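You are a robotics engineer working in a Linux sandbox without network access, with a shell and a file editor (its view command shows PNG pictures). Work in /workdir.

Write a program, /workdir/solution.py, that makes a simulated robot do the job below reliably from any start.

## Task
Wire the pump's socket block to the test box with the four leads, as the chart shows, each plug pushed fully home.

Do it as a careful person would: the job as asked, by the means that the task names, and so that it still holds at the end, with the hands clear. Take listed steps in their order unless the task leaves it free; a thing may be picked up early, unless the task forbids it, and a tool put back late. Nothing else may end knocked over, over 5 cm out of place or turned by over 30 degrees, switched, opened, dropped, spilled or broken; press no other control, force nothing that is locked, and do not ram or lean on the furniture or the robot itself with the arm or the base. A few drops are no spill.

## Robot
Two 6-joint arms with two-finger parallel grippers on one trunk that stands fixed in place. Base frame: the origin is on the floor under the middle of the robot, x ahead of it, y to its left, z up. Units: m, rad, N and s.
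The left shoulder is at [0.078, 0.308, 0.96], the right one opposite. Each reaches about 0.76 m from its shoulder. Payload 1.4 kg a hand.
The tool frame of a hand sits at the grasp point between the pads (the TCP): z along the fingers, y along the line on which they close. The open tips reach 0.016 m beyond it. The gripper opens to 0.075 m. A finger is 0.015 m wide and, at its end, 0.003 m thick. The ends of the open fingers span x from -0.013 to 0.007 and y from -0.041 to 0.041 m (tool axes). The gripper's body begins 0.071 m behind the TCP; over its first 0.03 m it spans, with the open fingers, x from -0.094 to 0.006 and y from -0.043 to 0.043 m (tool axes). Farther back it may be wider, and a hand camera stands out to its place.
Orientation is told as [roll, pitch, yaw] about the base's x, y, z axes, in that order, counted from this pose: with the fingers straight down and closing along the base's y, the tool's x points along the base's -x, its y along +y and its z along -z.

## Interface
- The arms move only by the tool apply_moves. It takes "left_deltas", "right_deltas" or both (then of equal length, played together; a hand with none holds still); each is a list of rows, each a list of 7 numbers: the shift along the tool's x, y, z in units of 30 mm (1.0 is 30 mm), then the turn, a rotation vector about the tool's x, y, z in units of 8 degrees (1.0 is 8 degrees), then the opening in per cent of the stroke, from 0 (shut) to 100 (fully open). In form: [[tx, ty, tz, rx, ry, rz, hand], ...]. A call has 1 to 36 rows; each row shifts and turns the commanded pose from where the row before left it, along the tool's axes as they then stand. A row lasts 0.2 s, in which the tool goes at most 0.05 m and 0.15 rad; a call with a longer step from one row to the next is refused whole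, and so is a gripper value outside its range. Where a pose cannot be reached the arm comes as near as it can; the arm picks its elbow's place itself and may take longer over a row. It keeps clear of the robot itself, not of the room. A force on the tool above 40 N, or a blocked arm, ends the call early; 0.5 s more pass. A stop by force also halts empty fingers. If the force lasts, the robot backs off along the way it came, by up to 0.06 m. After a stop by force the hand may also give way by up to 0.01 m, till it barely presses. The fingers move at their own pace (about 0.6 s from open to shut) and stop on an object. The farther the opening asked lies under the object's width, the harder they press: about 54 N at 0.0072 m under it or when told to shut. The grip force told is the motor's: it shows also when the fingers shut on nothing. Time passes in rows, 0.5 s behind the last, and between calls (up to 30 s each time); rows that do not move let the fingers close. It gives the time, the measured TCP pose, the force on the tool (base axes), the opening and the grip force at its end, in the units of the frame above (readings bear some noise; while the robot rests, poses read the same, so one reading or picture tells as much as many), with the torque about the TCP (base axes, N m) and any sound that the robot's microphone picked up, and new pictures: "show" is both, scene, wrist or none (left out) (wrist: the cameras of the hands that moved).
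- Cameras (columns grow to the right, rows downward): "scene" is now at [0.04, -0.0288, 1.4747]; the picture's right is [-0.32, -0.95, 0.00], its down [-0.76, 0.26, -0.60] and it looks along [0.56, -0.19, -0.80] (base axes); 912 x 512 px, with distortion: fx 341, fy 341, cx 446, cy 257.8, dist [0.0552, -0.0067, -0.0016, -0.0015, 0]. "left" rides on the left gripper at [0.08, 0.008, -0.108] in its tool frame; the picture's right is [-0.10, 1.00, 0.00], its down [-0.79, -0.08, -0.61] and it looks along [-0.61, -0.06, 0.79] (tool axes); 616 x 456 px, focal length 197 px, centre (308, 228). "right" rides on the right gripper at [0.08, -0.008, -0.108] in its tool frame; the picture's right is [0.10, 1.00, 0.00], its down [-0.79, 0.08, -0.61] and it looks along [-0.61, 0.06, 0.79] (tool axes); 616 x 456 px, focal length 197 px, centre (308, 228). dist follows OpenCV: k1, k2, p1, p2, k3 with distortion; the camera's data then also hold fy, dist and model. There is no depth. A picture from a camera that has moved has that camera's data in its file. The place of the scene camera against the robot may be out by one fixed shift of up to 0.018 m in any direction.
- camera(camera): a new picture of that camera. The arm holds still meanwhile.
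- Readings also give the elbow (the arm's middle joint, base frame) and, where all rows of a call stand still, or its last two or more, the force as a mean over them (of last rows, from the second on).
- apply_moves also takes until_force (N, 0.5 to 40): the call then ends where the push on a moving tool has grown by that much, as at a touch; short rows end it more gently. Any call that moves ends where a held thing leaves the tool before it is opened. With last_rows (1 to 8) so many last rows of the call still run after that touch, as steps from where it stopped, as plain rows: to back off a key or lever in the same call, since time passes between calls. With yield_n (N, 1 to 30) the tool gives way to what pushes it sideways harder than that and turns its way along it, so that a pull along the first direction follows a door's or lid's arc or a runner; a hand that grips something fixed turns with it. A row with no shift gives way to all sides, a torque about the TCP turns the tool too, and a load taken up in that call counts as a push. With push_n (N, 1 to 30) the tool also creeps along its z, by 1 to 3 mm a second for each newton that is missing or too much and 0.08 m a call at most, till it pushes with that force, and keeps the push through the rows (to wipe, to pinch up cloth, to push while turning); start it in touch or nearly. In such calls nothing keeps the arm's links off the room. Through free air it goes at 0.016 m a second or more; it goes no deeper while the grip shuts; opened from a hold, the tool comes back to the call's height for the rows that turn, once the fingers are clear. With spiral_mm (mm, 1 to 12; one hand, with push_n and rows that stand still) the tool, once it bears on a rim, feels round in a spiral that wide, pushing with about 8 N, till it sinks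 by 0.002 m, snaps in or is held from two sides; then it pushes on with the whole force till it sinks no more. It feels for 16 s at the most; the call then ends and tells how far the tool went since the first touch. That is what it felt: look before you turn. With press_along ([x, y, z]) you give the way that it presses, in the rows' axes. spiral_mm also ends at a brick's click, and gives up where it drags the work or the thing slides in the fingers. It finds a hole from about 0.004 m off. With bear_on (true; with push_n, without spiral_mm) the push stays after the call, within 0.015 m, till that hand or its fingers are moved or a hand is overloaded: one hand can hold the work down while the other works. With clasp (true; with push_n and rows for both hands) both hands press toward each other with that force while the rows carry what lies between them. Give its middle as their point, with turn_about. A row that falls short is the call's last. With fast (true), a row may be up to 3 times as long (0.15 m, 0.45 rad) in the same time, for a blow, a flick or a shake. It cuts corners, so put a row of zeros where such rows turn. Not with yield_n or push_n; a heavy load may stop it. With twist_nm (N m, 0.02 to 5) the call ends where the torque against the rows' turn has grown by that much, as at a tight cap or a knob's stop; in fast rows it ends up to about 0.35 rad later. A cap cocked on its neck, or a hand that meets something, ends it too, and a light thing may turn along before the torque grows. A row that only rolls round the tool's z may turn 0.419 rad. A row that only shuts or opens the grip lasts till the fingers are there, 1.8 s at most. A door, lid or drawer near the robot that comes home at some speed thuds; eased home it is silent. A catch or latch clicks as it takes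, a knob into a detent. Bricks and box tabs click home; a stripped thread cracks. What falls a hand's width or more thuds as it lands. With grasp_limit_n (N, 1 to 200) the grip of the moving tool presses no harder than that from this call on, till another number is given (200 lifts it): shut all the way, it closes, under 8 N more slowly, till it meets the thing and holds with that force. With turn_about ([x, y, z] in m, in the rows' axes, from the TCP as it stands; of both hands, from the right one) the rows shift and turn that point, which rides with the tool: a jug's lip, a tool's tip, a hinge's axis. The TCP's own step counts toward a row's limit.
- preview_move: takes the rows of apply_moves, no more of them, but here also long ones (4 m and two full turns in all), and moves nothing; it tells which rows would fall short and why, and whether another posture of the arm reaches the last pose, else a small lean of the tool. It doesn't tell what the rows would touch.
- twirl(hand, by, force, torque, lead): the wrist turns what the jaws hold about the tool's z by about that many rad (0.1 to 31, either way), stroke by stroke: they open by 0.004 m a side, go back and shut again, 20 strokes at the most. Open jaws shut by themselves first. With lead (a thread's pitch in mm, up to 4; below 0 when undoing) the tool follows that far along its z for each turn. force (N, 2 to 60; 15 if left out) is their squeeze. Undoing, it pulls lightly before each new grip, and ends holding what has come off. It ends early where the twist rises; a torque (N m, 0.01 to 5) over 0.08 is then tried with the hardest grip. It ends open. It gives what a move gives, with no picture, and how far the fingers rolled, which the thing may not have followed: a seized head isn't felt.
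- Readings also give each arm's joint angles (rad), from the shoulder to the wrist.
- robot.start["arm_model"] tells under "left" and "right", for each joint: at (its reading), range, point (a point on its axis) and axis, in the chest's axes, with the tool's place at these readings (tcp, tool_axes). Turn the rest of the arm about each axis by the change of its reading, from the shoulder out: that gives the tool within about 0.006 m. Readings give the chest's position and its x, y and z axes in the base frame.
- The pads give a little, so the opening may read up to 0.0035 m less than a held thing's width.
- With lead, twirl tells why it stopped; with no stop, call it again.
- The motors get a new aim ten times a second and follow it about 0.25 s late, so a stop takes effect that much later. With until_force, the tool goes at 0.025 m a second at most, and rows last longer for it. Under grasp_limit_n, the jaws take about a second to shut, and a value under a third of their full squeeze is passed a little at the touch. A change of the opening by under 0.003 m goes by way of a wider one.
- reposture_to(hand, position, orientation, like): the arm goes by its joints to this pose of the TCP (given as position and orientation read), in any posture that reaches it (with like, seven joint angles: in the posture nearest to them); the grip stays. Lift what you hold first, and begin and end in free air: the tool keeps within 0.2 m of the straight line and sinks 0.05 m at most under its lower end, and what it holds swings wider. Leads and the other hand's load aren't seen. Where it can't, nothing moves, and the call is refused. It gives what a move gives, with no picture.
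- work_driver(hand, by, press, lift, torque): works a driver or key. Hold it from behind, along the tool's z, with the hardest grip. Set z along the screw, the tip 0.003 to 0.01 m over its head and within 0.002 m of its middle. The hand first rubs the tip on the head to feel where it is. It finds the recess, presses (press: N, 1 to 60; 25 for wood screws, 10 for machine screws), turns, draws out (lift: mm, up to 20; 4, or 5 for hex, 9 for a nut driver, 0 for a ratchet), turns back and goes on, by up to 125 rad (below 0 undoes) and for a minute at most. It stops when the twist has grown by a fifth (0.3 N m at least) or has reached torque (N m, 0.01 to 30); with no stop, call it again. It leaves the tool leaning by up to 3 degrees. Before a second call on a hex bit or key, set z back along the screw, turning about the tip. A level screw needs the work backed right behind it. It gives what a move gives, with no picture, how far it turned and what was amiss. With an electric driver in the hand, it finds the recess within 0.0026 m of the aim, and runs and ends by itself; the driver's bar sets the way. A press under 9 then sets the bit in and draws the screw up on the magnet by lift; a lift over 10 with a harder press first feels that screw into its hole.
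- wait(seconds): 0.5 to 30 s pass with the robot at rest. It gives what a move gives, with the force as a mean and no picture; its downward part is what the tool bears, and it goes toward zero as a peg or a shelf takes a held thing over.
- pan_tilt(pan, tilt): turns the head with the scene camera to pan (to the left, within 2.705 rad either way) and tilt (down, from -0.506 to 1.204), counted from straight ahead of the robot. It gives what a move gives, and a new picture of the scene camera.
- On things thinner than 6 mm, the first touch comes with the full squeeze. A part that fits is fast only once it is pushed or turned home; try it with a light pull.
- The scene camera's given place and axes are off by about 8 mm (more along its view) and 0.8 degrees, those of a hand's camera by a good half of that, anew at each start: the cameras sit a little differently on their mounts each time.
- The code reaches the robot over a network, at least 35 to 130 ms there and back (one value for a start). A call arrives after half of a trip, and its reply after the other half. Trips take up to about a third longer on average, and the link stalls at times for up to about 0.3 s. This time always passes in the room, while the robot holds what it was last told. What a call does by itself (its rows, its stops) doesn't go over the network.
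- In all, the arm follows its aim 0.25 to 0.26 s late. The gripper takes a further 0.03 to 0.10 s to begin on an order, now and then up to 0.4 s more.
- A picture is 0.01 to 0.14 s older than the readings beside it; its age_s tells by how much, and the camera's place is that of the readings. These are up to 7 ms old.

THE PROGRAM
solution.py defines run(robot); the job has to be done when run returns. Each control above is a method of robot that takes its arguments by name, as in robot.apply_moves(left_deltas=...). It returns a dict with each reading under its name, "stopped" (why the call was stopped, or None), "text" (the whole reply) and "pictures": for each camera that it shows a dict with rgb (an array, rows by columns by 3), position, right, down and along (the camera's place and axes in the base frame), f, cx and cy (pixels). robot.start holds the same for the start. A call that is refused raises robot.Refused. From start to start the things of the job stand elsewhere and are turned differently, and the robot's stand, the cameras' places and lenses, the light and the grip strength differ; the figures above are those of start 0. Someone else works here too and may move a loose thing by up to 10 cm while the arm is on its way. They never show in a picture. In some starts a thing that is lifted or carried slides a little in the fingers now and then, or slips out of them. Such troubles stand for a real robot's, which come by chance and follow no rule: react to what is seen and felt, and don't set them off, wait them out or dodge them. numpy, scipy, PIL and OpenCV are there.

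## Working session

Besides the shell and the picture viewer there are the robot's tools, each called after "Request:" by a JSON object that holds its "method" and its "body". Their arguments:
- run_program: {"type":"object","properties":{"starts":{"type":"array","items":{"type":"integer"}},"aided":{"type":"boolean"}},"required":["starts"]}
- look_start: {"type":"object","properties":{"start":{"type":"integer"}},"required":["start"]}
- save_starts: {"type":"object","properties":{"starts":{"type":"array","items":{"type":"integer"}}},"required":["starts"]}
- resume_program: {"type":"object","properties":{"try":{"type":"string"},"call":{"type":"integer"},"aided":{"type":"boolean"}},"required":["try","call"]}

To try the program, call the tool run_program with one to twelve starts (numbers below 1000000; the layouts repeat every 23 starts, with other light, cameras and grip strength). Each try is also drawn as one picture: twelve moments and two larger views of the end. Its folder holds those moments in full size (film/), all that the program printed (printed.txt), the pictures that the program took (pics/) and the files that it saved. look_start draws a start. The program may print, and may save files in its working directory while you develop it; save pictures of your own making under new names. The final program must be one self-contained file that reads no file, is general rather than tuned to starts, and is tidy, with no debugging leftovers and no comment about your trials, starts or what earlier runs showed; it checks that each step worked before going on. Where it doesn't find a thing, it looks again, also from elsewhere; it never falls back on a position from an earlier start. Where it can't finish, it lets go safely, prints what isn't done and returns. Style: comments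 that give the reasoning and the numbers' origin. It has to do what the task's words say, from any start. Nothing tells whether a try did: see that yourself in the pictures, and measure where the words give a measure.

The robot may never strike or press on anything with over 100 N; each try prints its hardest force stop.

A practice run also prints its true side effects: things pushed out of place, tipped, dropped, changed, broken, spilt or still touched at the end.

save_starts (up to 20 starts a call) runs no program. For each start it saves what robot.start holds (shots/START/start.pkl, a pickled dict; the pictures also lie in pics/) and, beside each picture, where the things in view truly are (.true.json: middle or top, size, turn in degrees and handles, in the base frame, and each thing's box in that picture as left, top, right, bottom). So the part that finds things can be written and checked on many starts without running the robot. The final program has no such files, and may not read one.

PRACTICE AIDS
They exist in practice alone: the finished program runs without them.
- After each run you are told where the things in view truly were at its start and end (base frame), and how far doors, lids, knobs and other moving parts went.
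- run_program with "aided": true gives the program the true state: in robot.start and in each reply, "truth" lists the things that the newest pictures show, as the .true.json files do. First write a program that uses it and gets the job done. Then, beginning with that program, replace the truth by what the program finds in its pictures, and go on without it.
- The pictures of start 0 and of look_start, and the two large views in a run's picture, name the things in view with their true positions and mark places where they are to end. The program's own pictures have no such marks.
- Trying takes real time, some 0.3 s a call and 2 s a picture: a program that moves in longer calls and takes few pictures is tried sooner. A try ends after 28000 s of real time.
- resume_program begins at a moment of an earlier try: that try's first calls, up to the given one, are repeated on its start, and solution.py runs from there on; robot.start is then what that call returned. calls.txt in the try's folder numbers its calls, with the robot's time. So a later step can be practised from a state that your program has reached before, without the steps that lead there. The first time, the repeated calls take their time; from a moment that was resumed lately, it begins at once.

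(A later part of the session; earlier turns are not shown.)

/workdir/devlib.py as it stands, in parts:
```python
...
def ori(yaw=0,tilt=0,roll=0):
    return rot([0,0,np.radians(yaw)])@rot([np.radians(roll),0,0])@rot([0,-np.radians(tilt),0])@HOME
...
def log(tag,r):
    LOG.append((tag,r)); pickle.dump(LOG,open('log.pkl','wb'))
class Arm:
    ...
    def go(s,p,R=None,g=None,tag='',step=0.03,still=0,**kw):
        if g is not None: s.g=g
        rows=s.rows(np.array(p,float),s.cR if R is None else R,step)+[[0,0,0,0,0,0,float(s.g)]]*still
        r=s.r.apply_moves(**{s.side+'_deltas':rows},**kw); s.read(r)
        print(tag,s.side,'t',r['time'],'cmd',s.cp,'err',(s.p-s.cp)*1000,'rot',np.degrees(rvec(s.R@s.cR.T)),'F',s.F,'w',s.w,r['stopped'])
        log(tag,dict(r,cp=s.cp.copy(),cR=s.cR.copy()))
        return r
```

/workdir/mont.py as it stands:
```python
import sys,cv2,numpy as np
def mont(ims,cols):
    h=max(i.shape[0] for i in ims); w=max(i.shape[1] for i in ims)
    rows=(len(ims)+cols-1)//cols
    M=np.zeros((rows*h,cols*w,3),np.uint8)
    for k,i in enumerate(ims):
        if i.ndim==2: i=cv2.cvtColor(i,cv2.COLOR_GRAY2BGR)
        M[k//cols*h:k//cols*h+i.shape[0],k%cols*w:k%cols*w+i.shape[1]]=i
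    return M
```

View /workdir/v/a.png

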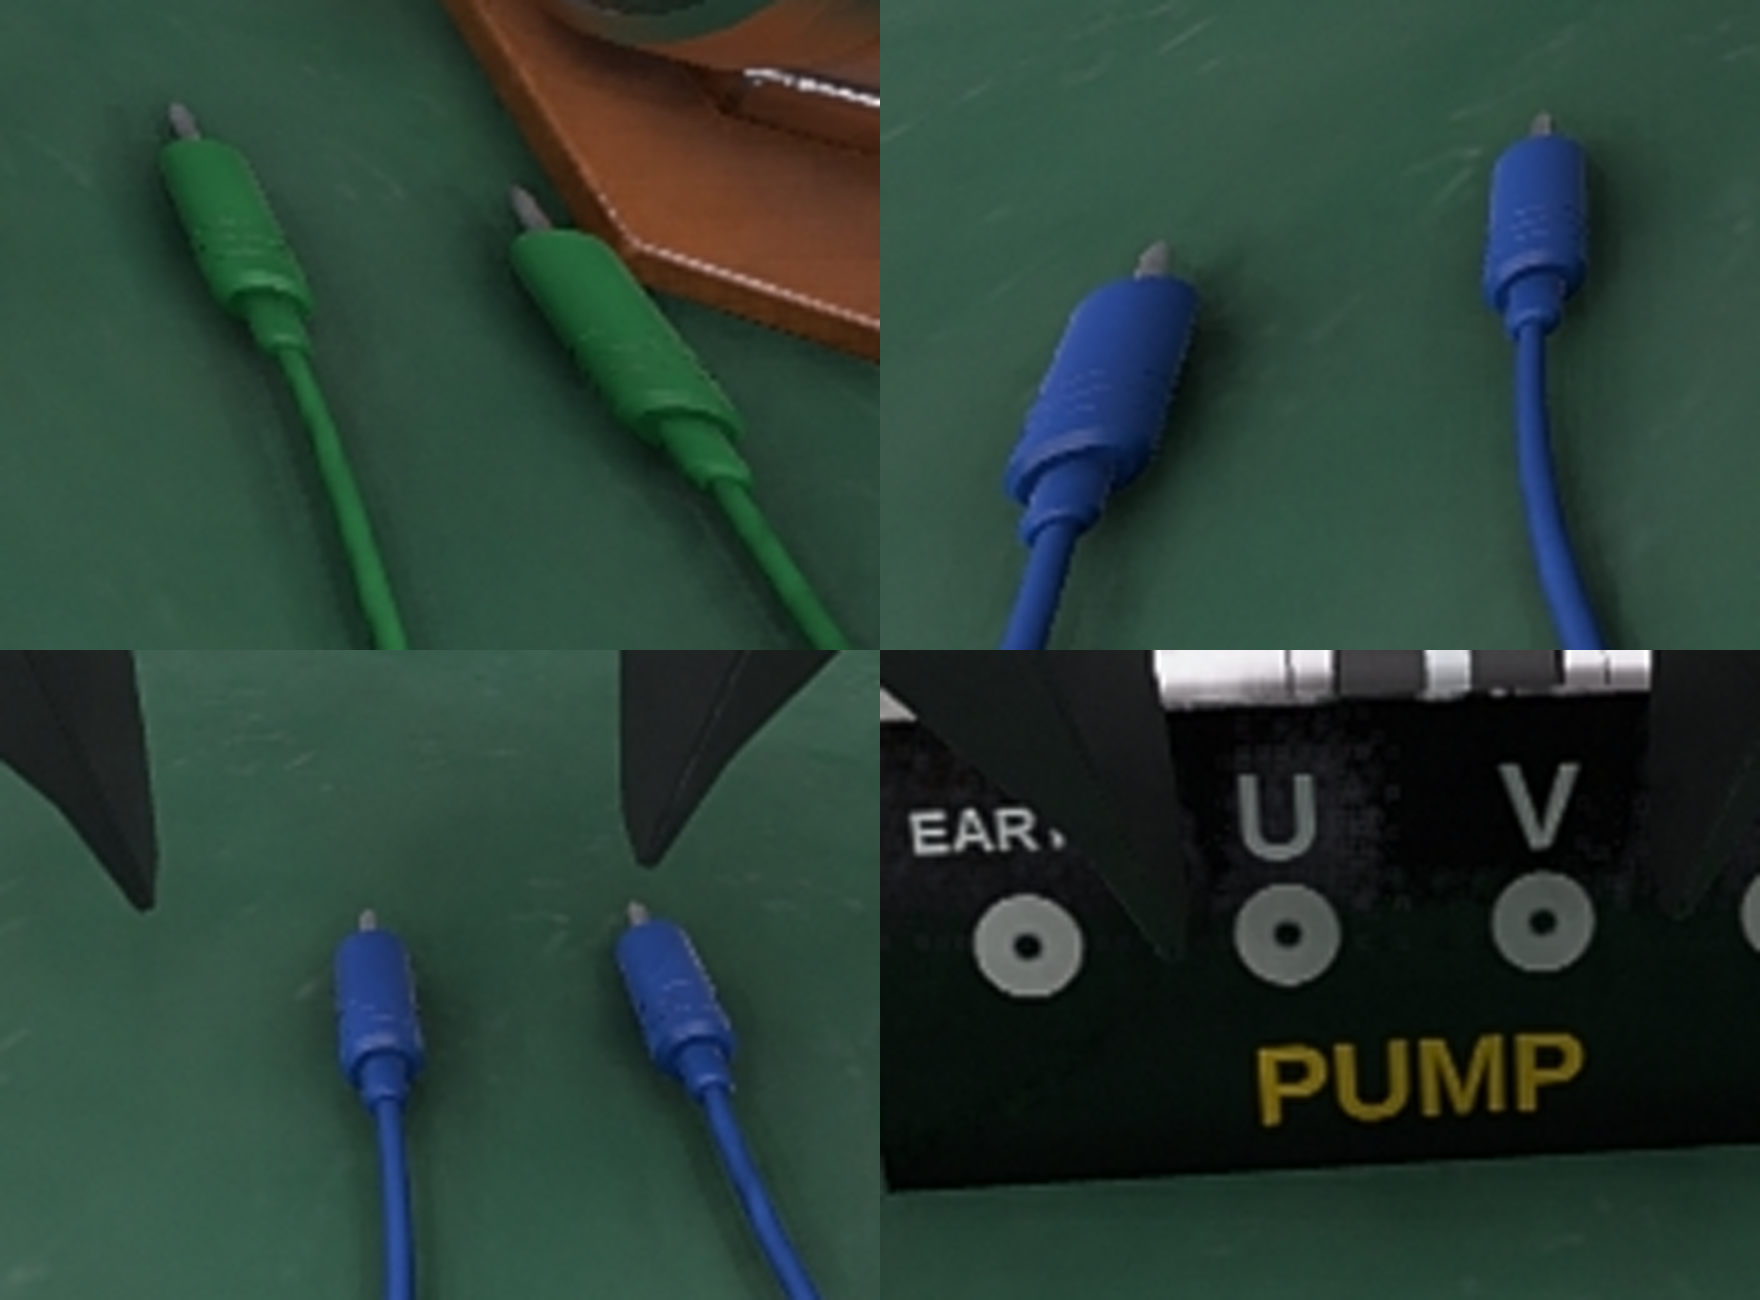

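View /workdir/runs/003_start0/film.png

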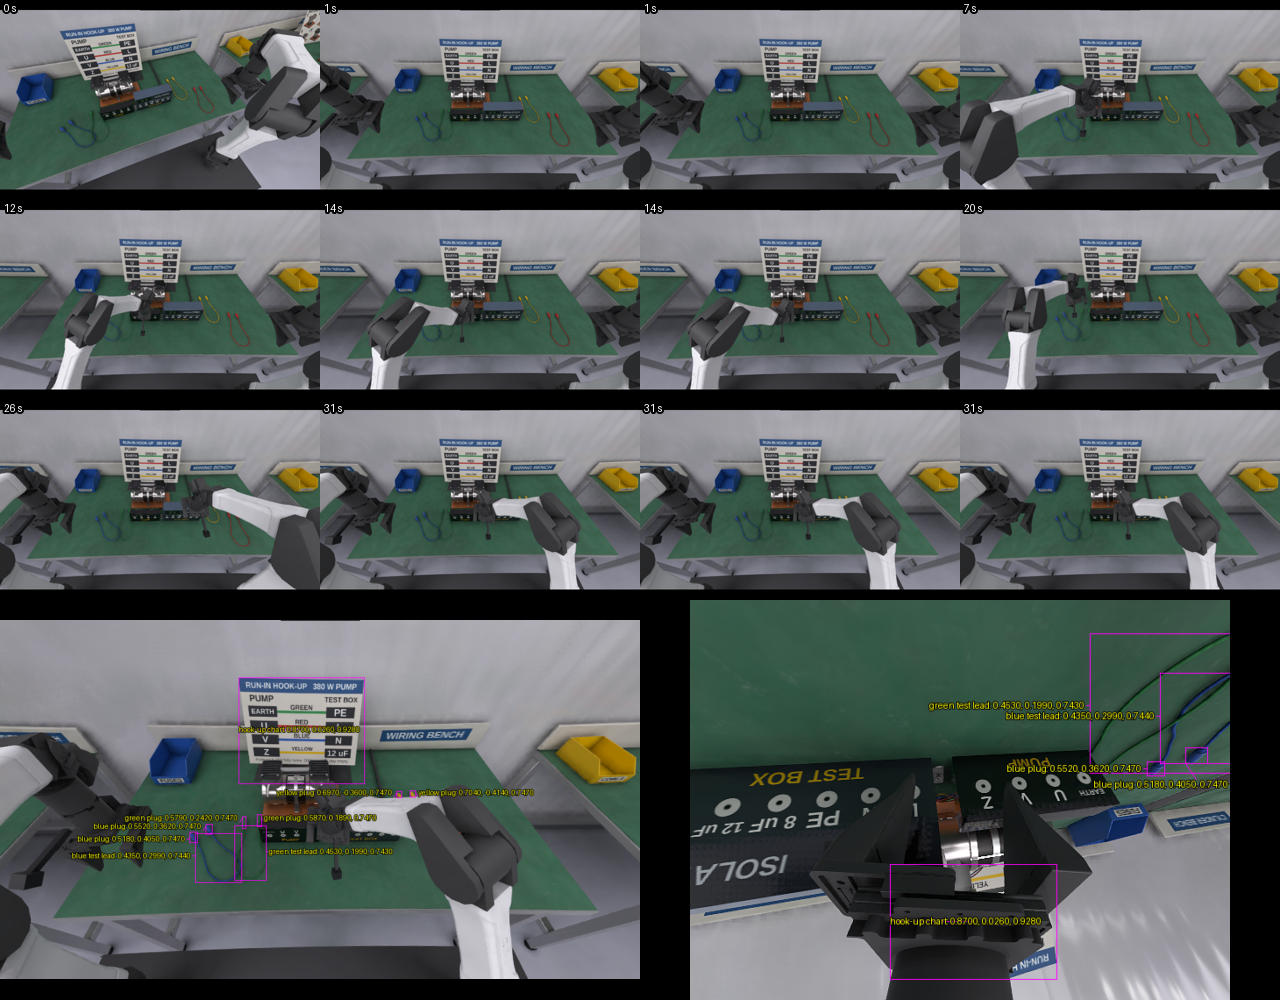

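```bash
cd /workdir; cat > t1.py <<'E'
import pickle,numpy as np,cv2
from mont import *
np.set_printoptions(precision=4,suppress=True,linewidth=160)
LOG=pickle.load(open('runs/003_start0/log.pkl','rb'))
def rings(rgb):
    g=rgb.min(2).astype(np.float32)
    big=cv2.resize(g,None,fx=3,fy=3,interpolation=cv2.INTER_CUBIC)
    out=[]
    for th in (45,60,80,100):
        cs,h=cv2.findContours((big>th).astype(np.uint8),cv2.RETR_CCOMP,cv2.CHAIN_APPROX_NONE)
        for c,hh in zip(cs,h[0]):
            if hh[3]>=0 or hh[2]<0 or len(c)<40 or len(c)>500: continue
            (x,y),(a,b),t=cv2.fitEllipse(c)
            if abs(cv2.contourArea(c)/(np.pi*a*b/4)-1)>0.02 or min(a,b)/max(a,b)<0.4: continue
            hc=cs[hh[2]][:,0].mean(0)
            if np.hypot(*(hc-[x,y]))>0.1*min(a,b): continue
            p=np.array([(x+.5)/3-.5,(y+.5)/3-.5,a/3,b/3])
            if all(np.hypot(*(p[:2]-o[:2]))>3 for o in out): out.append(p)
    return sorted(out,key=lambda p:-p[0])
if __name__=='__main__':
  for tag,r in LOG:
    for c,p in r['pictures'].items():
        if c!='scene': print(tag,c,[tuple(np.round(x,1).tolist()) for x in rings(p['rgb'])])
  print(LOG[-1][1]['truth'] if 0 else '')
E
python3 t1.py
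```

```text
start right []
start left [(241.5, 74.7, 6.4, 7.9), (192.6, 235.6, 4.1, 8.3), (174.4, 235.6, 3.9, 8.3), (156.2, 235.7, 3.7, 8.5)]
a left [(315.2, 180.1, 9.6, 13.3), (284.5, 181.9, 9.5, 12.8), (254.2, 183.7, 9.1, 12.9), (224.7, 185.2, 8.8, 13.1), (173.2, 188.1, 8.3, 14.0), (147.9, 189.6, 7.9, 14.2), (145.8, 220.5, 7.3, 14.7), (123.1, 191.0, 7.8, 14.6), (98.9, 192.2, 7.5, 15.0), (74.7, 193.7, 7.1, 15.1), (71.4, 223.8, 6.5, 13.0), (51.1, 195.0, 6.9, 16.5)]
b left [(347.1, 218.4, 14.6, 16.7), (306.0, 220.3, 14.4, 17.2), (224.7, 224.1, 13.2, 17.8), (154.4, 227.4, 12.2, 19.5), (119.9, 229.0, 11.6, 20.5), (113.5, 278.8, 11.9, 25.4), (85.9, 230.6, 11.1, 21.4), (52.5, 232.1, 10.6, 22.1), (19.3, 233.7, 10.1, 23.0), (7.8, 282.1, 9.8, 20.9)]
c left [(378.3, 217.8, 16.2, 22.1), (326.0, 220.1, 17.7, 20.8), (275.2, 222.0, 17.3, 20.7), (225.6, 224.0, 16.3, 21.6), (139.4, 227.3, 14.7, 24.2), (97.3, 229.0, 13.7, 25.0), (85.3, 292.6, 14.9, 34.0), (55.9, 230.6, 13.0, 26.9), (15.4, 232.1, 12.4, 28.1)]
d left [(461.5, 238.5, 18.8, 27.4), (402.8, 229.6, 18.8, 24.1), (297.2, 213.8, 17.4, 20.6), (214.9, 201.4, 15.2, 21.0), (177.2, 195.7, 13.9, 21.1), (165.8, 254.2, 14.0, 27.7), (141.8, 190.4, 12.8, 21.2), (108.2, 185.3, 12.0, 21.9), (76.3, 180.5, 11.1, 21.7), (58.9, 232.8, 10.9, 21.3), (46.0, 176.0, 10.2, 22.1)]
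e left [(398.4, 225.3, 18.1, 23.5), (345.5, 226.3, 18.5, 21.6), (243.5, 228.1, 17.2, 21.4), (157.2, 229.6, 15.4, 23.6), (115.4, 230.3, 14.4, 24.3), (106.6, 295.3, 15.1, 32.7), (74.5, 231.1, 13.6, 25.5), (34.9, 231.8, 12.9, 26.7)]
f left [(385.9, 206.3, 20.3, 22.0), (334.1, 208.7, 20.2, 20.7), (282.8, 211.1, 19.5, 20.2), (233.1, 213.5, 19.1, 20.7), (146.6, 217.6, 18.5, 21.8), (118.4, 283.4, 15.3, 25.8), (104.3, 219.7, 17.9, 21.8), (62.7, 221.7, 17.5, 22.4), (22.2, 223.7, 17.4, 23.1)]
g left []
h left []
i left []
k right [(522.0, 200.8, 6.6, 13.1), (495.7, 197.0, 6.9, 12.5), (468.4, 193.1, 7.7, 12.8), (440.6, 189.1, 8.2, 12.7), (388.9, 181.8, 8.9, 12.9), (381.5, 213.9, 8.6, 13.6), (362.1, 178.0, 10.3, 14.0), (334.7, 174.0, 10.5, 14.2), (306.5, 170.0, 10.8, 14.7), (297.0, 203.0, 9.6, 11.2), (277.4, 165.9, 11.1, 14.8), (247.6, 161.7, 11.1, 15.1)]
l right [(599.7, 246.4, 13.0, 26.2), (557.3, 241.8, 13.7, 25.2), (514.0, 237.1, 14.6, 24.6), (433.6, 228.2, 17.1, 23.8), (391.9, 223.6, 17.8, 22.8), (348.7, 218.8, 18.7, 21.6), (305.1, 214.1, 19.0, 22.4), (288.8, 276.9, 19.2, 19.7), (213.3, 204.1, 18.8, 24.4)]
m right [(587.4, 254.3, 13.7, 26.6), (543.4, 248.3, 14.5, 25.5), (497.8, 242.1, 15.4, 24.6), (451.6, 235.8, 16.6, 24.0), (321.3, 218.2, 19.0, 21.9), (275.8, 212.0, 19.5, 22.9), (229.3, 205.7, 19.2, 24.2), (181.4, 199.3, 19.0, 25.9), (132.5, 192.7, 18.6, 27.8)]
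n right [(450.2, 202.8, 12.9, 19.0), (414.7, 205.6, 13.9, 19.0), (376.2, 208.7, 15.3, 19.3), (335.1, 211.9, 16.5, 19.6), (206.5, 222.1, 18.5, 23.4), (156.7, 226.1, 19.3, 26.5), (102.8, 230.4, 19.8, 30.1), (65.8, 305.3, 19.9, 31.1), (43.7, 235.2, 20.0, 33.6)]
```

```bash
cd /workdir; cat > t2.py <<'E'
from t1 import *
from scipy.optimize import least_squares
from scipy.spatial.transform import Rotation as Rot
ids={'a':[0,1,2,3,4,5,-1,6,7,8,10,9],'b':[0,1,3,4,5,-1,6,7,8,10],'c':[0,1,2,3,4,5,-1,6,7],'d':[0,1,3,4,5,-1,6,7,8,10,9],'e':[0,1,3,4,5,-1,6,7],'f':[0,1,2,3,4,-1,5,6,7],
'k':[0,1,2,3,4,-1,5,6,7,10,8,9],'l':[1,2,3,4,5,6,7,10,9],'m':[0,1,2,3,5,6,7,8,9],'n':[0,1,2,3,5,6,7,-1,8]}
V=[]
for tag,r in LOG:
    if tag in ids:
        p=r['pictures'].get('left') or r['pictures'].get('right')
        if tag=='n': p=r['pictures']['right']
        R=np.array([p['right'],p['down'],p['along']]).T
        V.append((tag,p,Rot.from_matrix(R).as_matrix(),[(i,x) for i,x in zip(ids[tag],rings(p['rgb'])) if i>=0]))
def pose(x,k):
    v=V[k]; return v[1]['position']+x[33+6*k:36+6*k], Rot.from_rotvec(x[36+6*k:39+6*k]).as_matrix()@v[2]
def res(x):
    P=x[:33].reshape(11,3); o=[]
    for k,v in enumerate(V):
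        c,R=pose(x,k)
        for i,u in v[3]:
            q=R.T@(P[i]-c); o+=list((q[:2]/q[2]*196.6+[307.5,227.5]-u[:2])/(0.2 if i<10 else 1))
        o+=list(x[33+6*k:36+6*k]/0.004)+list(x[36+6*k:39+6*k]/0.03)
    return np.array(o)
P=np.array([[.54,.13-.042*i-(.03 if i>3 else 0),.78] for i in range(10)]+[[.54,-.2,.75]])
s=least_squares(res,np.r_[P.ravel(),np.zeros(6*len(V))],loss='soft_l1')
P=s.x[:33].reshape(11,3);print(P, np.linalg.norm(np.diff(P,axis=0),axis=1),s.cost)
ax=(P[9]-P[0]);ax/=np.linalg.norm(ax)
print(ax,(P-P[0])-np.outer((P-P[0])@ax,ax))
up=P[8]-P[10];up-=ax*(ax@up);up/=np.linalg.norm(up);print(up)
ims=[]
for k,v in enumerate(V):
    print(v[0],s.x[33+6*k:36+6*k]*1000,np.degrees(s.x[36+6*k:39+6*k]))
    c,R=pose(s.x,k)
    U,W=np.meshgrid(np.arange(-.06,.46,.0004),np.arange(.085,-.055,-.0004))
    X=(P[0]+U[...,None]*ax+W[...,None]*up-c)@R
    m=(X[...,:2]/X[...,2:]*196.6+[307.5,227.5]).astype(np.float32)
    if v[0] in 'adfkl': ims.append(cv2.remap(v[1]['rgb'][...,::-1].copy(),m[...,0],m[...,1],cv2.INTER_CUBIC))
cv2.imwrite('v/a.png',mont(ims,1))
E
python3 t2.py
```

```text
[[ 0.5009  0.1252  0.7901]
 [ 0.4997  0.0818  0.7891]
 [ 0.4984  0.0378  0.7881]
 [ 0.4971 -0.0059  0.7871]
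 [ 0.4948 -0.0845  0.7853]
 [ 0.4935 -0.124   0.7845]
 [ 0.4922 -0.1635  0.7836]
 [ 0.4909 -0.2029  0.7828]
 [ 0.4896 -0.2426  0.7821]
 [ 0.4883 -0.2823  0.7813]
 [ 0.4897 -0.2122  0.8389]] [0.0434 0.044  0.0437 0.0786 0.0395 0.0396 0.0394 0.0398 0.0396 0.0908] 9.862566322373722
[-0.0309 -0.9993 -0.0217] [[ 0.      0.      0.    ]
 [ 0.0002 -0.     -0.0001]
 [ 0.0002 -0.     -0.0001]
 [ 0.0003 -0.     -0.0002]
 [ 0.0004 -0.     -0.0003]
 [ 0.0003 -0.     -0.0002]
 [ 0.0003 -0.     -0.0002]
 [ 0.0002 -0.     -0.0002]
 [ 0.0001 -0.     -0.0001]
 [-0.     -0.      0.    ]
 [-0.0008 -0.0012  0.0561]]
[ 0.0168  0.0212 -0.9996]
a [-0.0245 -1.3653 -0.7353] [-0.7167  0.4852 -0.1023]
b [-0.825   0.5828  1.4163] [-0.3898  0.2005  0.2873]
c [-0.7863  0.2662  0.9289] [-0.4829 -0.1399  0.1533]
d [-2.4354  3.7541  1.729 ] [0.3646 0.7483 0.0862]
e [-2.5815 -1.1052  0.9238] [-0.4152  0.0862 -0.0084]
f [-0.4008  2.2637 -1.0821] [-0.6243  0.6779 -0.6492]
k [ 0.7135  0.2038 -1.9624] [-0.1047 -0.3154 -0.7293]
l [-0.3207  0.8057 -0.4763] [ 0.0136 -0.1119 -0.7658]
m [ 3.0811 -2.5992 -0.2893] [-0.1727 -0.6387 -1.0693]
n [ 6.655  -2.319  -0.4386] [-0.3988 -0.9234 -1.1606]
```

View /workdir/v/a.png

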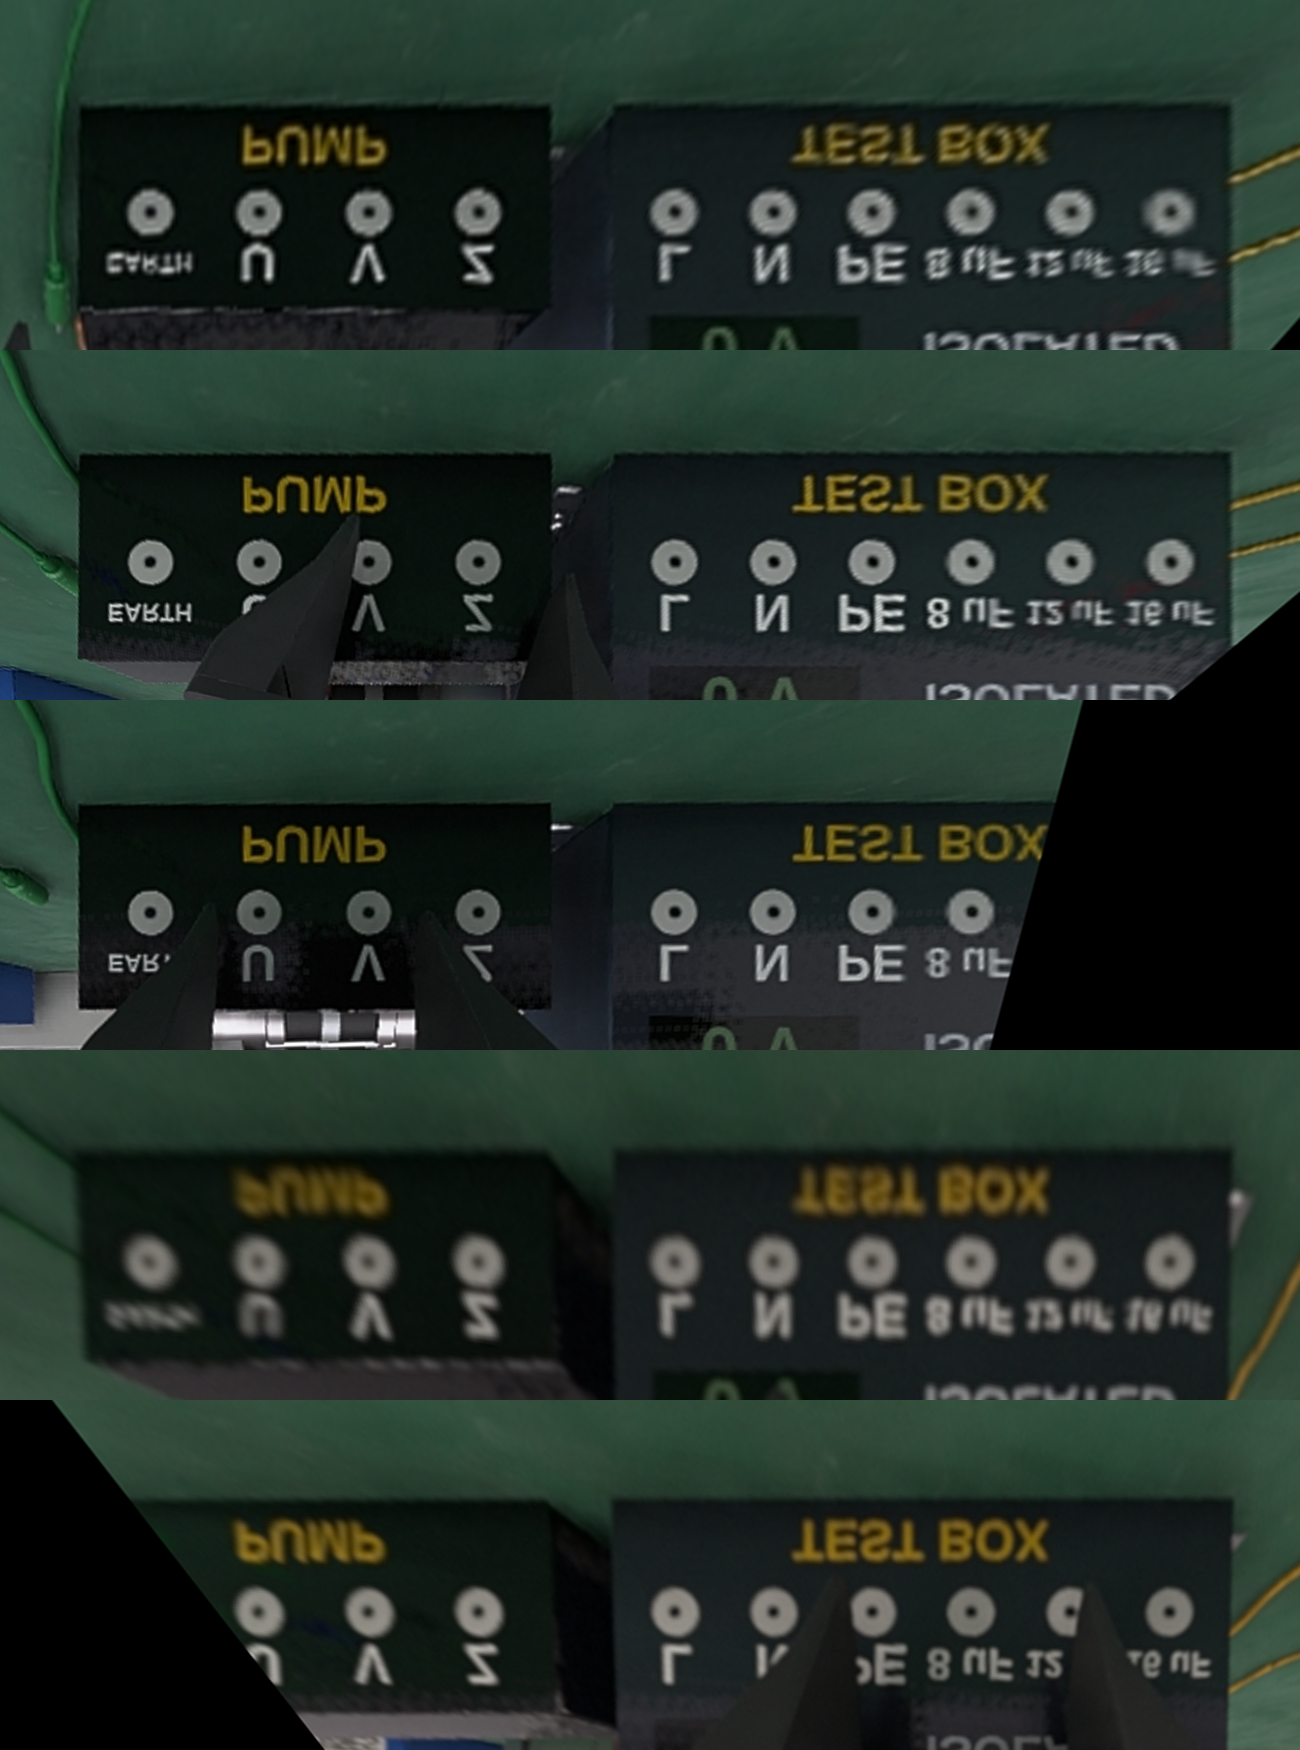

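```bash
cd /workdir
cat > exp2.py <<'E'
def run(robot):
    L=Arm(robot,'left'); R=Arm(robot,'right')
    log('start',robot.start)
    rng=np.random.default_rng(0)
    L.go([0.42,0.15,0.85],ori(0,20,0),tag='a',still=2)
    for ax in (0,1,2):
        for sgn in (1,-1,1):
            for i in range(7):
                d=np.zeros(3); d[ax]=sgn*0.003
                L.go(L.cp+d,tag=f'ax{ax}',still=1)
    for i in range(30):
        L.go(np.array([0.42,0.15,0.86])+rng.uniform(-1,1,3)*[.04,.12,.04],ori(*(rng.uniform(-1,1,3)*[15,10,25]+[0,20,0])),tag='rnd',still=2,show='wrist')
    L.go([0.3,0.4,1.0],ori(0,0,0),tag='j')
    R.go([0.42,-0.15,0.9],ori(0,20,0),tag='a',still=2)
    for i in range(30):
        R.go(np.array([0.41,-0.15,0.87])+rng.uniform(-1,1,3)*[.03,.12,.04],ori(*(rng.uniform(-1,1,3)*[15,10,25]+[0,25,0])),tag='rnd',still=2,show='wrist')
E
cat devlib.py exp2.py > solution.py
```

```text
(no output)
```

Request:
{"method": "run_program", "body": {"starts": [0,23,46]}}

```text
start 0: the program ran to its end; ended at 186 s after 126 calls; force stops 0; side effects: none; picture: runs/004_start0/film.png
truly, at the start (base frame, m): green test lead middle [0.453, 0.199, 0.743]; green plug middle [0.579, 0.242, 0.747], turned -82.0 degrees; green plug middle [0.587, 0.189, 0.747], turned -83.0 degrees; red test lead middle [0.407, -0.533, 0.743]; red plug middle [0.54, -0.524, 0.747], turned -98.0 degrees; red plug middle [0.532, -0.577, 0.747], turned -98.0 degrees; blue test lead middle [0.435, 0.299, 0.744]; blue plug middle [0.518, 0.405, 0.747], turned -51.0 degrees; blue plug middle [0.552, 0.362, 0.747], turned -54.0 degrees; yellow test lead middle [0.571, -0.403, 0.743]; yellow plug middle [0.697, -0.36, 0.747], turned -83.0 degrees; yellow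 plug middle [0.704, -0.414, 0.747], turned -83.0 degrees
truly, at the end (base frame, m): green test lead middle [0.453, 0.199, 0.743]; green plug middle [0.579, 0.242, 0.747], turned -82.0 degrees; green plug middle [0.587, 0.189, 0.747], turned -83.0 degrees; red test lead middle [0.407, -0.533, 0.743]; red plug middle [0.54, -0.524, 0.747], turned -98.0 degrees; red plug middle [0.532, -0.577, 0.747], turned -98.0 degrees; blue test lead middle [0.435, 0.299, 0.744]; blue plug middle [0.518, 0.405, 0.747], turned -51.0 degrees; blue plug middle [0.552, 0.362, 0.747], turned -54.0 degrees; yellow test lead middle [0.571, -0.403, 0.743]; yellow plug middle [0.704, -0.414, 0.747], turned -83.0 degrees
d [ 0.4396 -0.0825  0.8688] err [ 1.2584 -0.8857  2.8572] rot [ 1.1071 -0.1146  0.4551] F [-2.2 -4.3  0.3] w 0.0748 None
rnd right t 156.0 cmd [ 0.4225 -0.0806  0.8939] err [ 5.3949  0.7029 -3.6357] rot [-0.5875 -0.5566  0.0842] F [3.7 2.9 0.4] w 0.0748 None
rnd right t 157.8 cmd [ 0.4017 -0.1698  0.8733] err [ 4.0615  5.3125 -2.5128] rot [0.9731 0.2752 0.5522] F [3.4 2.3 0.3] w 0.0748 None
rnd right t 160.5 cmd [ 0.4247 -0.0655  0.8411] err [ 0.9372 -0.0502  0.4855] rot [-0.5508  0.3082 -0.2196] F [2.8 1.1 0.5] w 0.0748 None
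rnd right t 162.6 cmd [ 0.4306 -0.1682  0.9084] err [ -2.0274  -1.6856 -11.0751] rot [-0.4118  1.287  -0.6669] F [-0.1  0.3 -2.4] w 0.0748 None
rnd right t 164.0 cmd [ 0.4348 -0.1557  0.8991] err [-0.1303 -0.8753  2.2971] rot [ 0.377  -0.9052  0.6231] F [-3.3 -1.4 -1.6] w 0.0748 None
rnd right t 165.8 cmd [ 0.4142 -0.2475  0.8613] err [-1.2411  2.0772 -6.6104] rot [0.0742 1.6837 1.1441] F [5.1 1.5 0. ] w 0.0748 None
rnd right t 167.9 cmd [ 0.4054 -0.1293  0.8398] err [ 2.6758 -2.3121  7.0847] rot [-0.1084 -0.3509 -1.3155] F [0.1 0.3 2.8] w 0.0748 None
rnd right t 169.2 cmd [ 0.4338 -0.13    0.8332] err [-1.9081  3.9032  4.4825] rot [ 0.4767 -0.8346  1.2428] F [-4.4 -1.4  0.2] w 0.0748 None
rnd right t 171.0 cmd [ 0.4119 -0.0748  0.9098] err [-1.3296  2.0214  4.6392] rot [ 1.1031 -0.3925  0.651 ] F [-4.7 -3.9 -1.4] w 0.0748 None
rnd right t 172.9 cmd [ 0.4252 -0.1646  0.8771] err [-4.083   1.2851 -6.4704] rot [ 0.3891  1.685  -0.0729] F [ 4.2  2.8 -0.2] w 0.0748 None
rnd right t 174.7 cmd [ 0.3914 -0.0629  0.8752] err [-3.6371 -0.108   1.447 ] rot [0.8369 0.3752 0.7977] F [-2.9 -3.8  0.6] w 0.0748 None
rnd right t 176.8 cmd [ 0.4218 -0.1913  0.844 ] err [-3.5693 -2.9157 -5.6328] rot [-0.9832  1.2413 -0.8226] F [ 4.1  1.6 -0.2] w 0.0748 None
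rnd right t 178.9 cmd [ 0.4366 -0.2222  0.871 ] err [-1.0207 -2.5316 -5.4739] rot [-0.9524  1.5432  0.2725] F [ 5.2  0.2 -0.5] w 0.0748 None
rnd right t 180.6 cmd [ 0.4274 -0.1364  0.8478] err [-0.8549  3.2595  2.8037] rot [ 0.8466 -0.4597 -0.3354] F [-5.3 -1.5 -0.4] w 0.0748 None
rnd right t 182.2 cmd [ 0.423  -0.1149  0.8789] err [ -4.105   -0.3508 -12.4071] rot [-0.202   1.467   0.7686] F [ 0.  -0.6 -2.7] w 0.0748 None
rnd right t 183.9 cmd [ 0.4037 -0.0319  0.9039] err [ -7.7512  -4.4856 -14.2996] rot [-1.5121  2.719   0.7686] F [ 1.5  0.7 -2.3] w 0.0748 None
rnd right t 186.2 cmd [ 0.3882 -0.195   0.8873] err [-2.5926  2.577  -4.7734] rot [ 0.4653  1.5633 -0.3657] F [4.2 2.7 1.8] w 0.0748 None

start 23: the program ran to its end; ended at 186 s after 126 calls; force stops 0; side effects: none; picture: runs/004_start23/film.png
truly, at the start (base frame, m): green test lead middle [0.453, 0.199, 0.743]; green plug middle [0.579, 0.242, 0.747], turned -82.0 degrees; green plug middle [0.587, 0.189, 0.747], turned -83.0 degrees; red test lead middle [0.407, -0.533, 0.743]; red plug middle [0.54, -0.524, 0.747], turned -98.0 degrees; red plug middle [0.532, -0.577, 0.747], turned -98.0 degrees; blue test lead middle [0.435, 0.299, 0.744]; blue plug middle [0.518, 0.405, 0.747], turned -51.0 degrees; blue plug middle [0.552, 0.362, 0.747], turned -54.0 degrees; yellow test lead middle [0.571, -0.403, 0.743]; yellow plug middle [0.697, -0.36, 0.747], turned -83.0 degrees; yellow plug middle [0.704, -0.414, 0.747], turned -83.0 degrees
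truly, at the end (base frame, m): green test lead middle [0.453, 0.199, 0.743]; green plug middle [0.579, 0.242, 0.747], turned -82.0 degrees; green plug middle [0.587, 0.189, 0.747], turned -83.0 degrees; red test lead middle [0.407, -0.533, 0.743]; red plug middle [0.54, -0.524, 0.747], turned -98.0 degrees; red plug middle [0.532, -0.577, 0.747], turned -98.0 degrees; blue test lead middle [0.435, 0.299, 0.744]; blue plug middle [0.518, 0.405, 0.747], turned -51.0 degrees; blue plug middle [0.552, 0.362, 0.747], turned -54.0 degrees; yellow test lead middle [0.571, -0.403, 0.743]; yellow plug middle [0.704, -0.414, 0.747], turned -83.0 degrees
4396 -0.0825  0.8688] err [-0.2416 -0.6857  2.3572] rot [0.735  0.2845 0.3927] F [-3.5 -4.3  0.3] w 0.0749 None
rnd right t 156.0 cmd [ 0.4225 -0.0806  0.8939] err [ 4.4949  1.3029 -2.4357] rot [-0.4814 -0.6666  0.3132] F [3.  2.7 0.3] w 0.0749 None
rnd right t 157.8 cmd [ 0.4017 -0.1698  0.8733] err [ 2.5615  3.5125 -4.0128] rot [1.1323 0.2142 0.6136] F [ 3.5  1.5 -1.2] w 0.0749 None
rnd right t 160.5 cmd [ 0.4247 -0.0655  0.8411] err [ 2.1372 -0.1502  3.4855] rot [-0.5047 -0.103  -0.167 ] F [1.8 1.3 0.9] w 0.0749 None
rnd right t 162.5 cmd [ 0.4306 -0.1682  0.9084] err [ -1.7274  -2.4856 -10.2751] rot [-0.5934  1.4344 -0.621 ] F [-0.6  0.5 -2.7] w 0.0749 None
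rnd right t 164.0 cmd [ 0.4348 -0.1557  0.8991] err [-0.7303 -0.8753  1.9971] rot [ 0.3711 -0.6188  0.6222] F [-3.6 -1.4 -1.1] w 0.0749 None
rnd right t 165.9 cmd [ 0.4142 -0.2475  0.8613] err [-1.9411  1.1772 -4.6104] rot [0.1573 1.5517 1.1327] F [ 4.5  1.7 -0.3] w 0.0749 None
rnd right t 167.9 cmd [ 0.4054 -0.1293  0.8398] err [ 4.1758 -2.2121  9.8847] rot [-0.0263 -0.8051 -1.0601] F [ 0.5 -0.2  2. ] w 0.0749 None
rnd right t 169.2 cmd [ 0.4338 -0.13    0.8332] err [-1.3081  2.4032  5.5825] rot [ 0.6291 -0.8394  0.9735] F [-4.6 -1.   0.4] w 0.0749 None
rnd right t 171.1 cmd [ 0.4119 -0.0748  0.9098] err [-3.1296  0.5214  5.8392] rot [ 1.0452 -0.5009  1.035 ] F [-5.3 -3.4 -0.9] w 0.0749 None
rnd right t 172.9 cmd [ 0.4252 -0.1646  0.8771] err [-3.483   0.7851 -5.8704] rot [ 0.1457  1.8219 -0.0931] F [ 3.1  1.7 -0.6] w 0.0749 None
rnd right t 174.8 cmd [ 0.3914 -0.0629  0.8752] err [-2.3371  0.092   3.647 ] rot [1.0905 0.1382 0.9168] F [-2.9 -3.9 -0.4] w 0.0749 None
rnd right t 176.9 cmd [ 0.4218 -0.1913  0.844 ] err [ 0.1307 -2.9157 -2.9328] rot [-0.7284  0.9901 -0.8553] F [ 4.7  2.2 -1.5] w 0.0749 None
rnd right t 179.0 cmd [ 0.4366 -0.2222  0.871 ] err [-0.1207 -1.4316 -5.2739] rot [-1.0324  1.3261  0.4415] F [ 4.7  0.4 -0.3] w 0.0749 None
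rnd right t 180.6 cmd [ 0.4274 -0.1364  0.8478] err [-1.8549  2.5595  4.5037] rot [ 1.0077 -0.6357 -0.2888] F [-6.1 -2.  -0.2] w 0.0749 None
rnd right t 182.3 cmd [ 0.423  -0.1149  0.8789] err [ -2.605   -1.2508 -11.8071] rot [-0.1378  1.2743  0.8629] F [ 0.8  0.1 -2.8] w 0.0749 None
rnd right t 184.0 cmd [ 0.4037 -0.0319  0.9039] err [ -8.6512  -4.7856 -14.2996] rot [-1.7114  2.3539  0.8265] F [ 0.5  1.1 -1.2] w 0.0749 None
rnd right t 186.2 cmd [ 0.3882 -0.195   0.8873] err [-0.6926  3.777  -5.1734] rot [ 0.3927  1.4232 -0.176 ] F [4.2 1.6 0.3] w 0.0749 None

start 46: the program ran to its end; ended at 194 s after 126 calls; force stops 0; side effects: none; picture: runs/004_start46/film.png
truly, at the start (base frame, m): green test lead middle [0.453, 0.199, 0.743]; green plug middle [0.579, 0.242, 0.747], turned -82.0 degrees; green plug middle [0.587, 0.189, 0.747], turned -83.0 degrees; red test lead middle [0.407, -0.533, 0.743]; red plug middle [0.54, -0.524, 0.747], turned -98.0 degrees; red plug middle [0.532, -0.577, 0.747], turned -98.0 degrees; blue test lead middle [0.435, 0.299, 0.744]; blue plug middle [0.518, 0.405, 0.747], turned -51.0 degrees; blue plug middle [0.552, 0.362, 0.747], turned -54.0 degrees; yellow test lead middle [0.571, -0.403, 0.743]; yellow plug middle [0.697, -0.36, 0.747], turned -83.0 degrees; yellow plug middle [0.704, -0.414, 0.747], turned -83.0 degrees
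truly, at the end (base frame, m): green test lead middle [0.453, 0.199, 0.743]; green plug middle [0.579, 0.242, 0.747], turned -82.0 degrees; green plug middle [0.587, 0.189, 0.747], turned -83.0 degrees; red test lead middle [0.407, -0.533, 0.743]; red plug middle [0.54, -0.524, 0.747], turned -98.0 degrees; red plug middle [0.532, -0.577, 0.747], turned -98.0 degrees; blue test lead middle [0.435, 0.299, 0.744]; blue plug middle [0.518, 0.405, 0.747], turned -51.0 degrees; blue plug middle [0.552, 0.362, 0.747], turned -54.0 degrees; yellow test lead middle [0.571, -0.403, 0.743]; yellow plug middle [0.704, -0.414, 0.747], turned -83.0 degrees
d [ 0.4396 -0.0825  0.8688] err [-0.9416 -0.3857  0.7572] rot [0.8989 0.4911 0.7355] F [-3.3 -3.2 -0.7] w 0.0748 None
rnd right t 162.9 cmd [ 0.4225 -0.0806  0.8939] err [ 4.6949  0.5029 -2.9357] rot [-0.7407 -0.4526  0.3995] F [4.2 2.5 0. ] w 0.0748 None
rnd right t 164.8 cmd [ 0.4017 -0.1698  0.8733] err [ 2.1615  4.9125 -3.3128] rot [0.9205 0.335  0.7034] F [3.7 2.2 1.1] w 0.0748 None
rnd right t 167.6 cmd [ 0.4247 -0.0655  0.8411] err [-0.3628  0.5498  1.1855] rot [-0.7161  0.2149 -0.2445] F [0.8 1.2 1.1] w 0.0748 None
rnd right t 169.7 cmd [ 0.4306 -0.1682  0.9084] err [-2.7274 -0.8856 -9.2751] rot [-0.7783  1.2334 -0.542 ] F [-0.9  0.3 -2. ] w 0.0748 None
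rnd right t 171.2 cmd [ 0.4348 -0.1557  0.8991] err [-1.4303 -1.3753  2.6971] rot [ 0.4783 -0.6165  0.6625] F [-6.  -1.7 -1. ] w 0.0748 None
rnd right t 173.2 cmd [ 0.4142 -0.2475  0.8613] err [-4.1411  2.3772 -4.3104] rot [0.1159 1.909  1.1446] F [ 3.6  0.9 -0.2] w 0.0748 None
rnd right t 175.3 cmd [ 0.4054 -0.1293  0.8398] err [ 2.7758 -1.0121  8.1847] rot [ 0.0446 -0.3409 -0.8921] F [-0.2 -0.9  2.6] w 0.0748 None
rnd right t 176.7 cmd [ 0.4338 -0.13    0.8332] err [-1.9081  2.6032  4.1825] rot [ 0.6329 -0.7802  1.3169] F [-4.7 -1.   0.4] w 0.0748 None
rnd right t 178.6 cmd [ 0.4119 -0.0748  0.9098] err [-3.1296  2.6214  3.7392] rot [ 1.0652 -0.0451  0.8015] F [-5.6 -4.3 -2.1] w 0.0748 None
rnd right t 180.5 cmd [ 0.4252 -0.1646  0.8771] err [-3.183   1.8851 -7.1704] rot [ 0.0449  1.8308 -0.1469] F [ 5.7  3.2 -1. ] w 0.0748 None
rnd right t 182.5 cmd [ 0.3914 -0.0629  0.8752] err [-2.9371  1.292   3.047 ] rot [1.0907 0.1361 0.6876] F [-3.5 -4.8 -0.2] w 0.0748 None
rnd right t 184.6 cmd [ 0.4218 -0.1913  0.844 ] err [-2.1693 -2.0157 -5.9328] rot [-0.9394  0.959  -0.9392] F [ 4.4  1.2 -0.9] w 0.0748 None
rnd right t 186.8 cmd [ 0.4366 -0.2222  0.871 ] err [-2.3207 -2.3316 -6.1739] rot [-0.9757  1.4869  0.5583] F [ 5.7  0.9 -0.6] w 0.0748 None
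rnd right t 188.6 cmd [ 0.4274 -0.1364  0.8478] err [-2.2549  1.5595  4.3037] rot [ 0.9081 -0.232  -0.3222] F [-5.1 -2.3 -0.2] w 0.0748 None
rnd right t 190.3 cmd [ 0.423  -0.1149  0.8789] err [ -4.805   -0.8508 -11.3071] rot [-0.3362  1.6161  0.9419] F [ 0.6 -0.1 -3.2] w 0.0748 None
rnd right t 192.0 cmd [ 0.4037 -0.0319  0.9039] err [ -9.8512  -4.7856 -15.6996] rot [-1.7428  2.8905  0.9351] F [-0.3  0.3 -2.8] w 0.0748 None
rnd right t 194.4 cmd [ 0.3882 -0.195   0.8873] err [-2.2926  2.677  -4.4734] rot [ 0.3075  1.5174 -0.1396] F [4.3 3.  0.3] w 0.0748 None
```

```bash
ls /workdir/runs
```

```text
003_start0
004_start0
004_start23
004_start46
```

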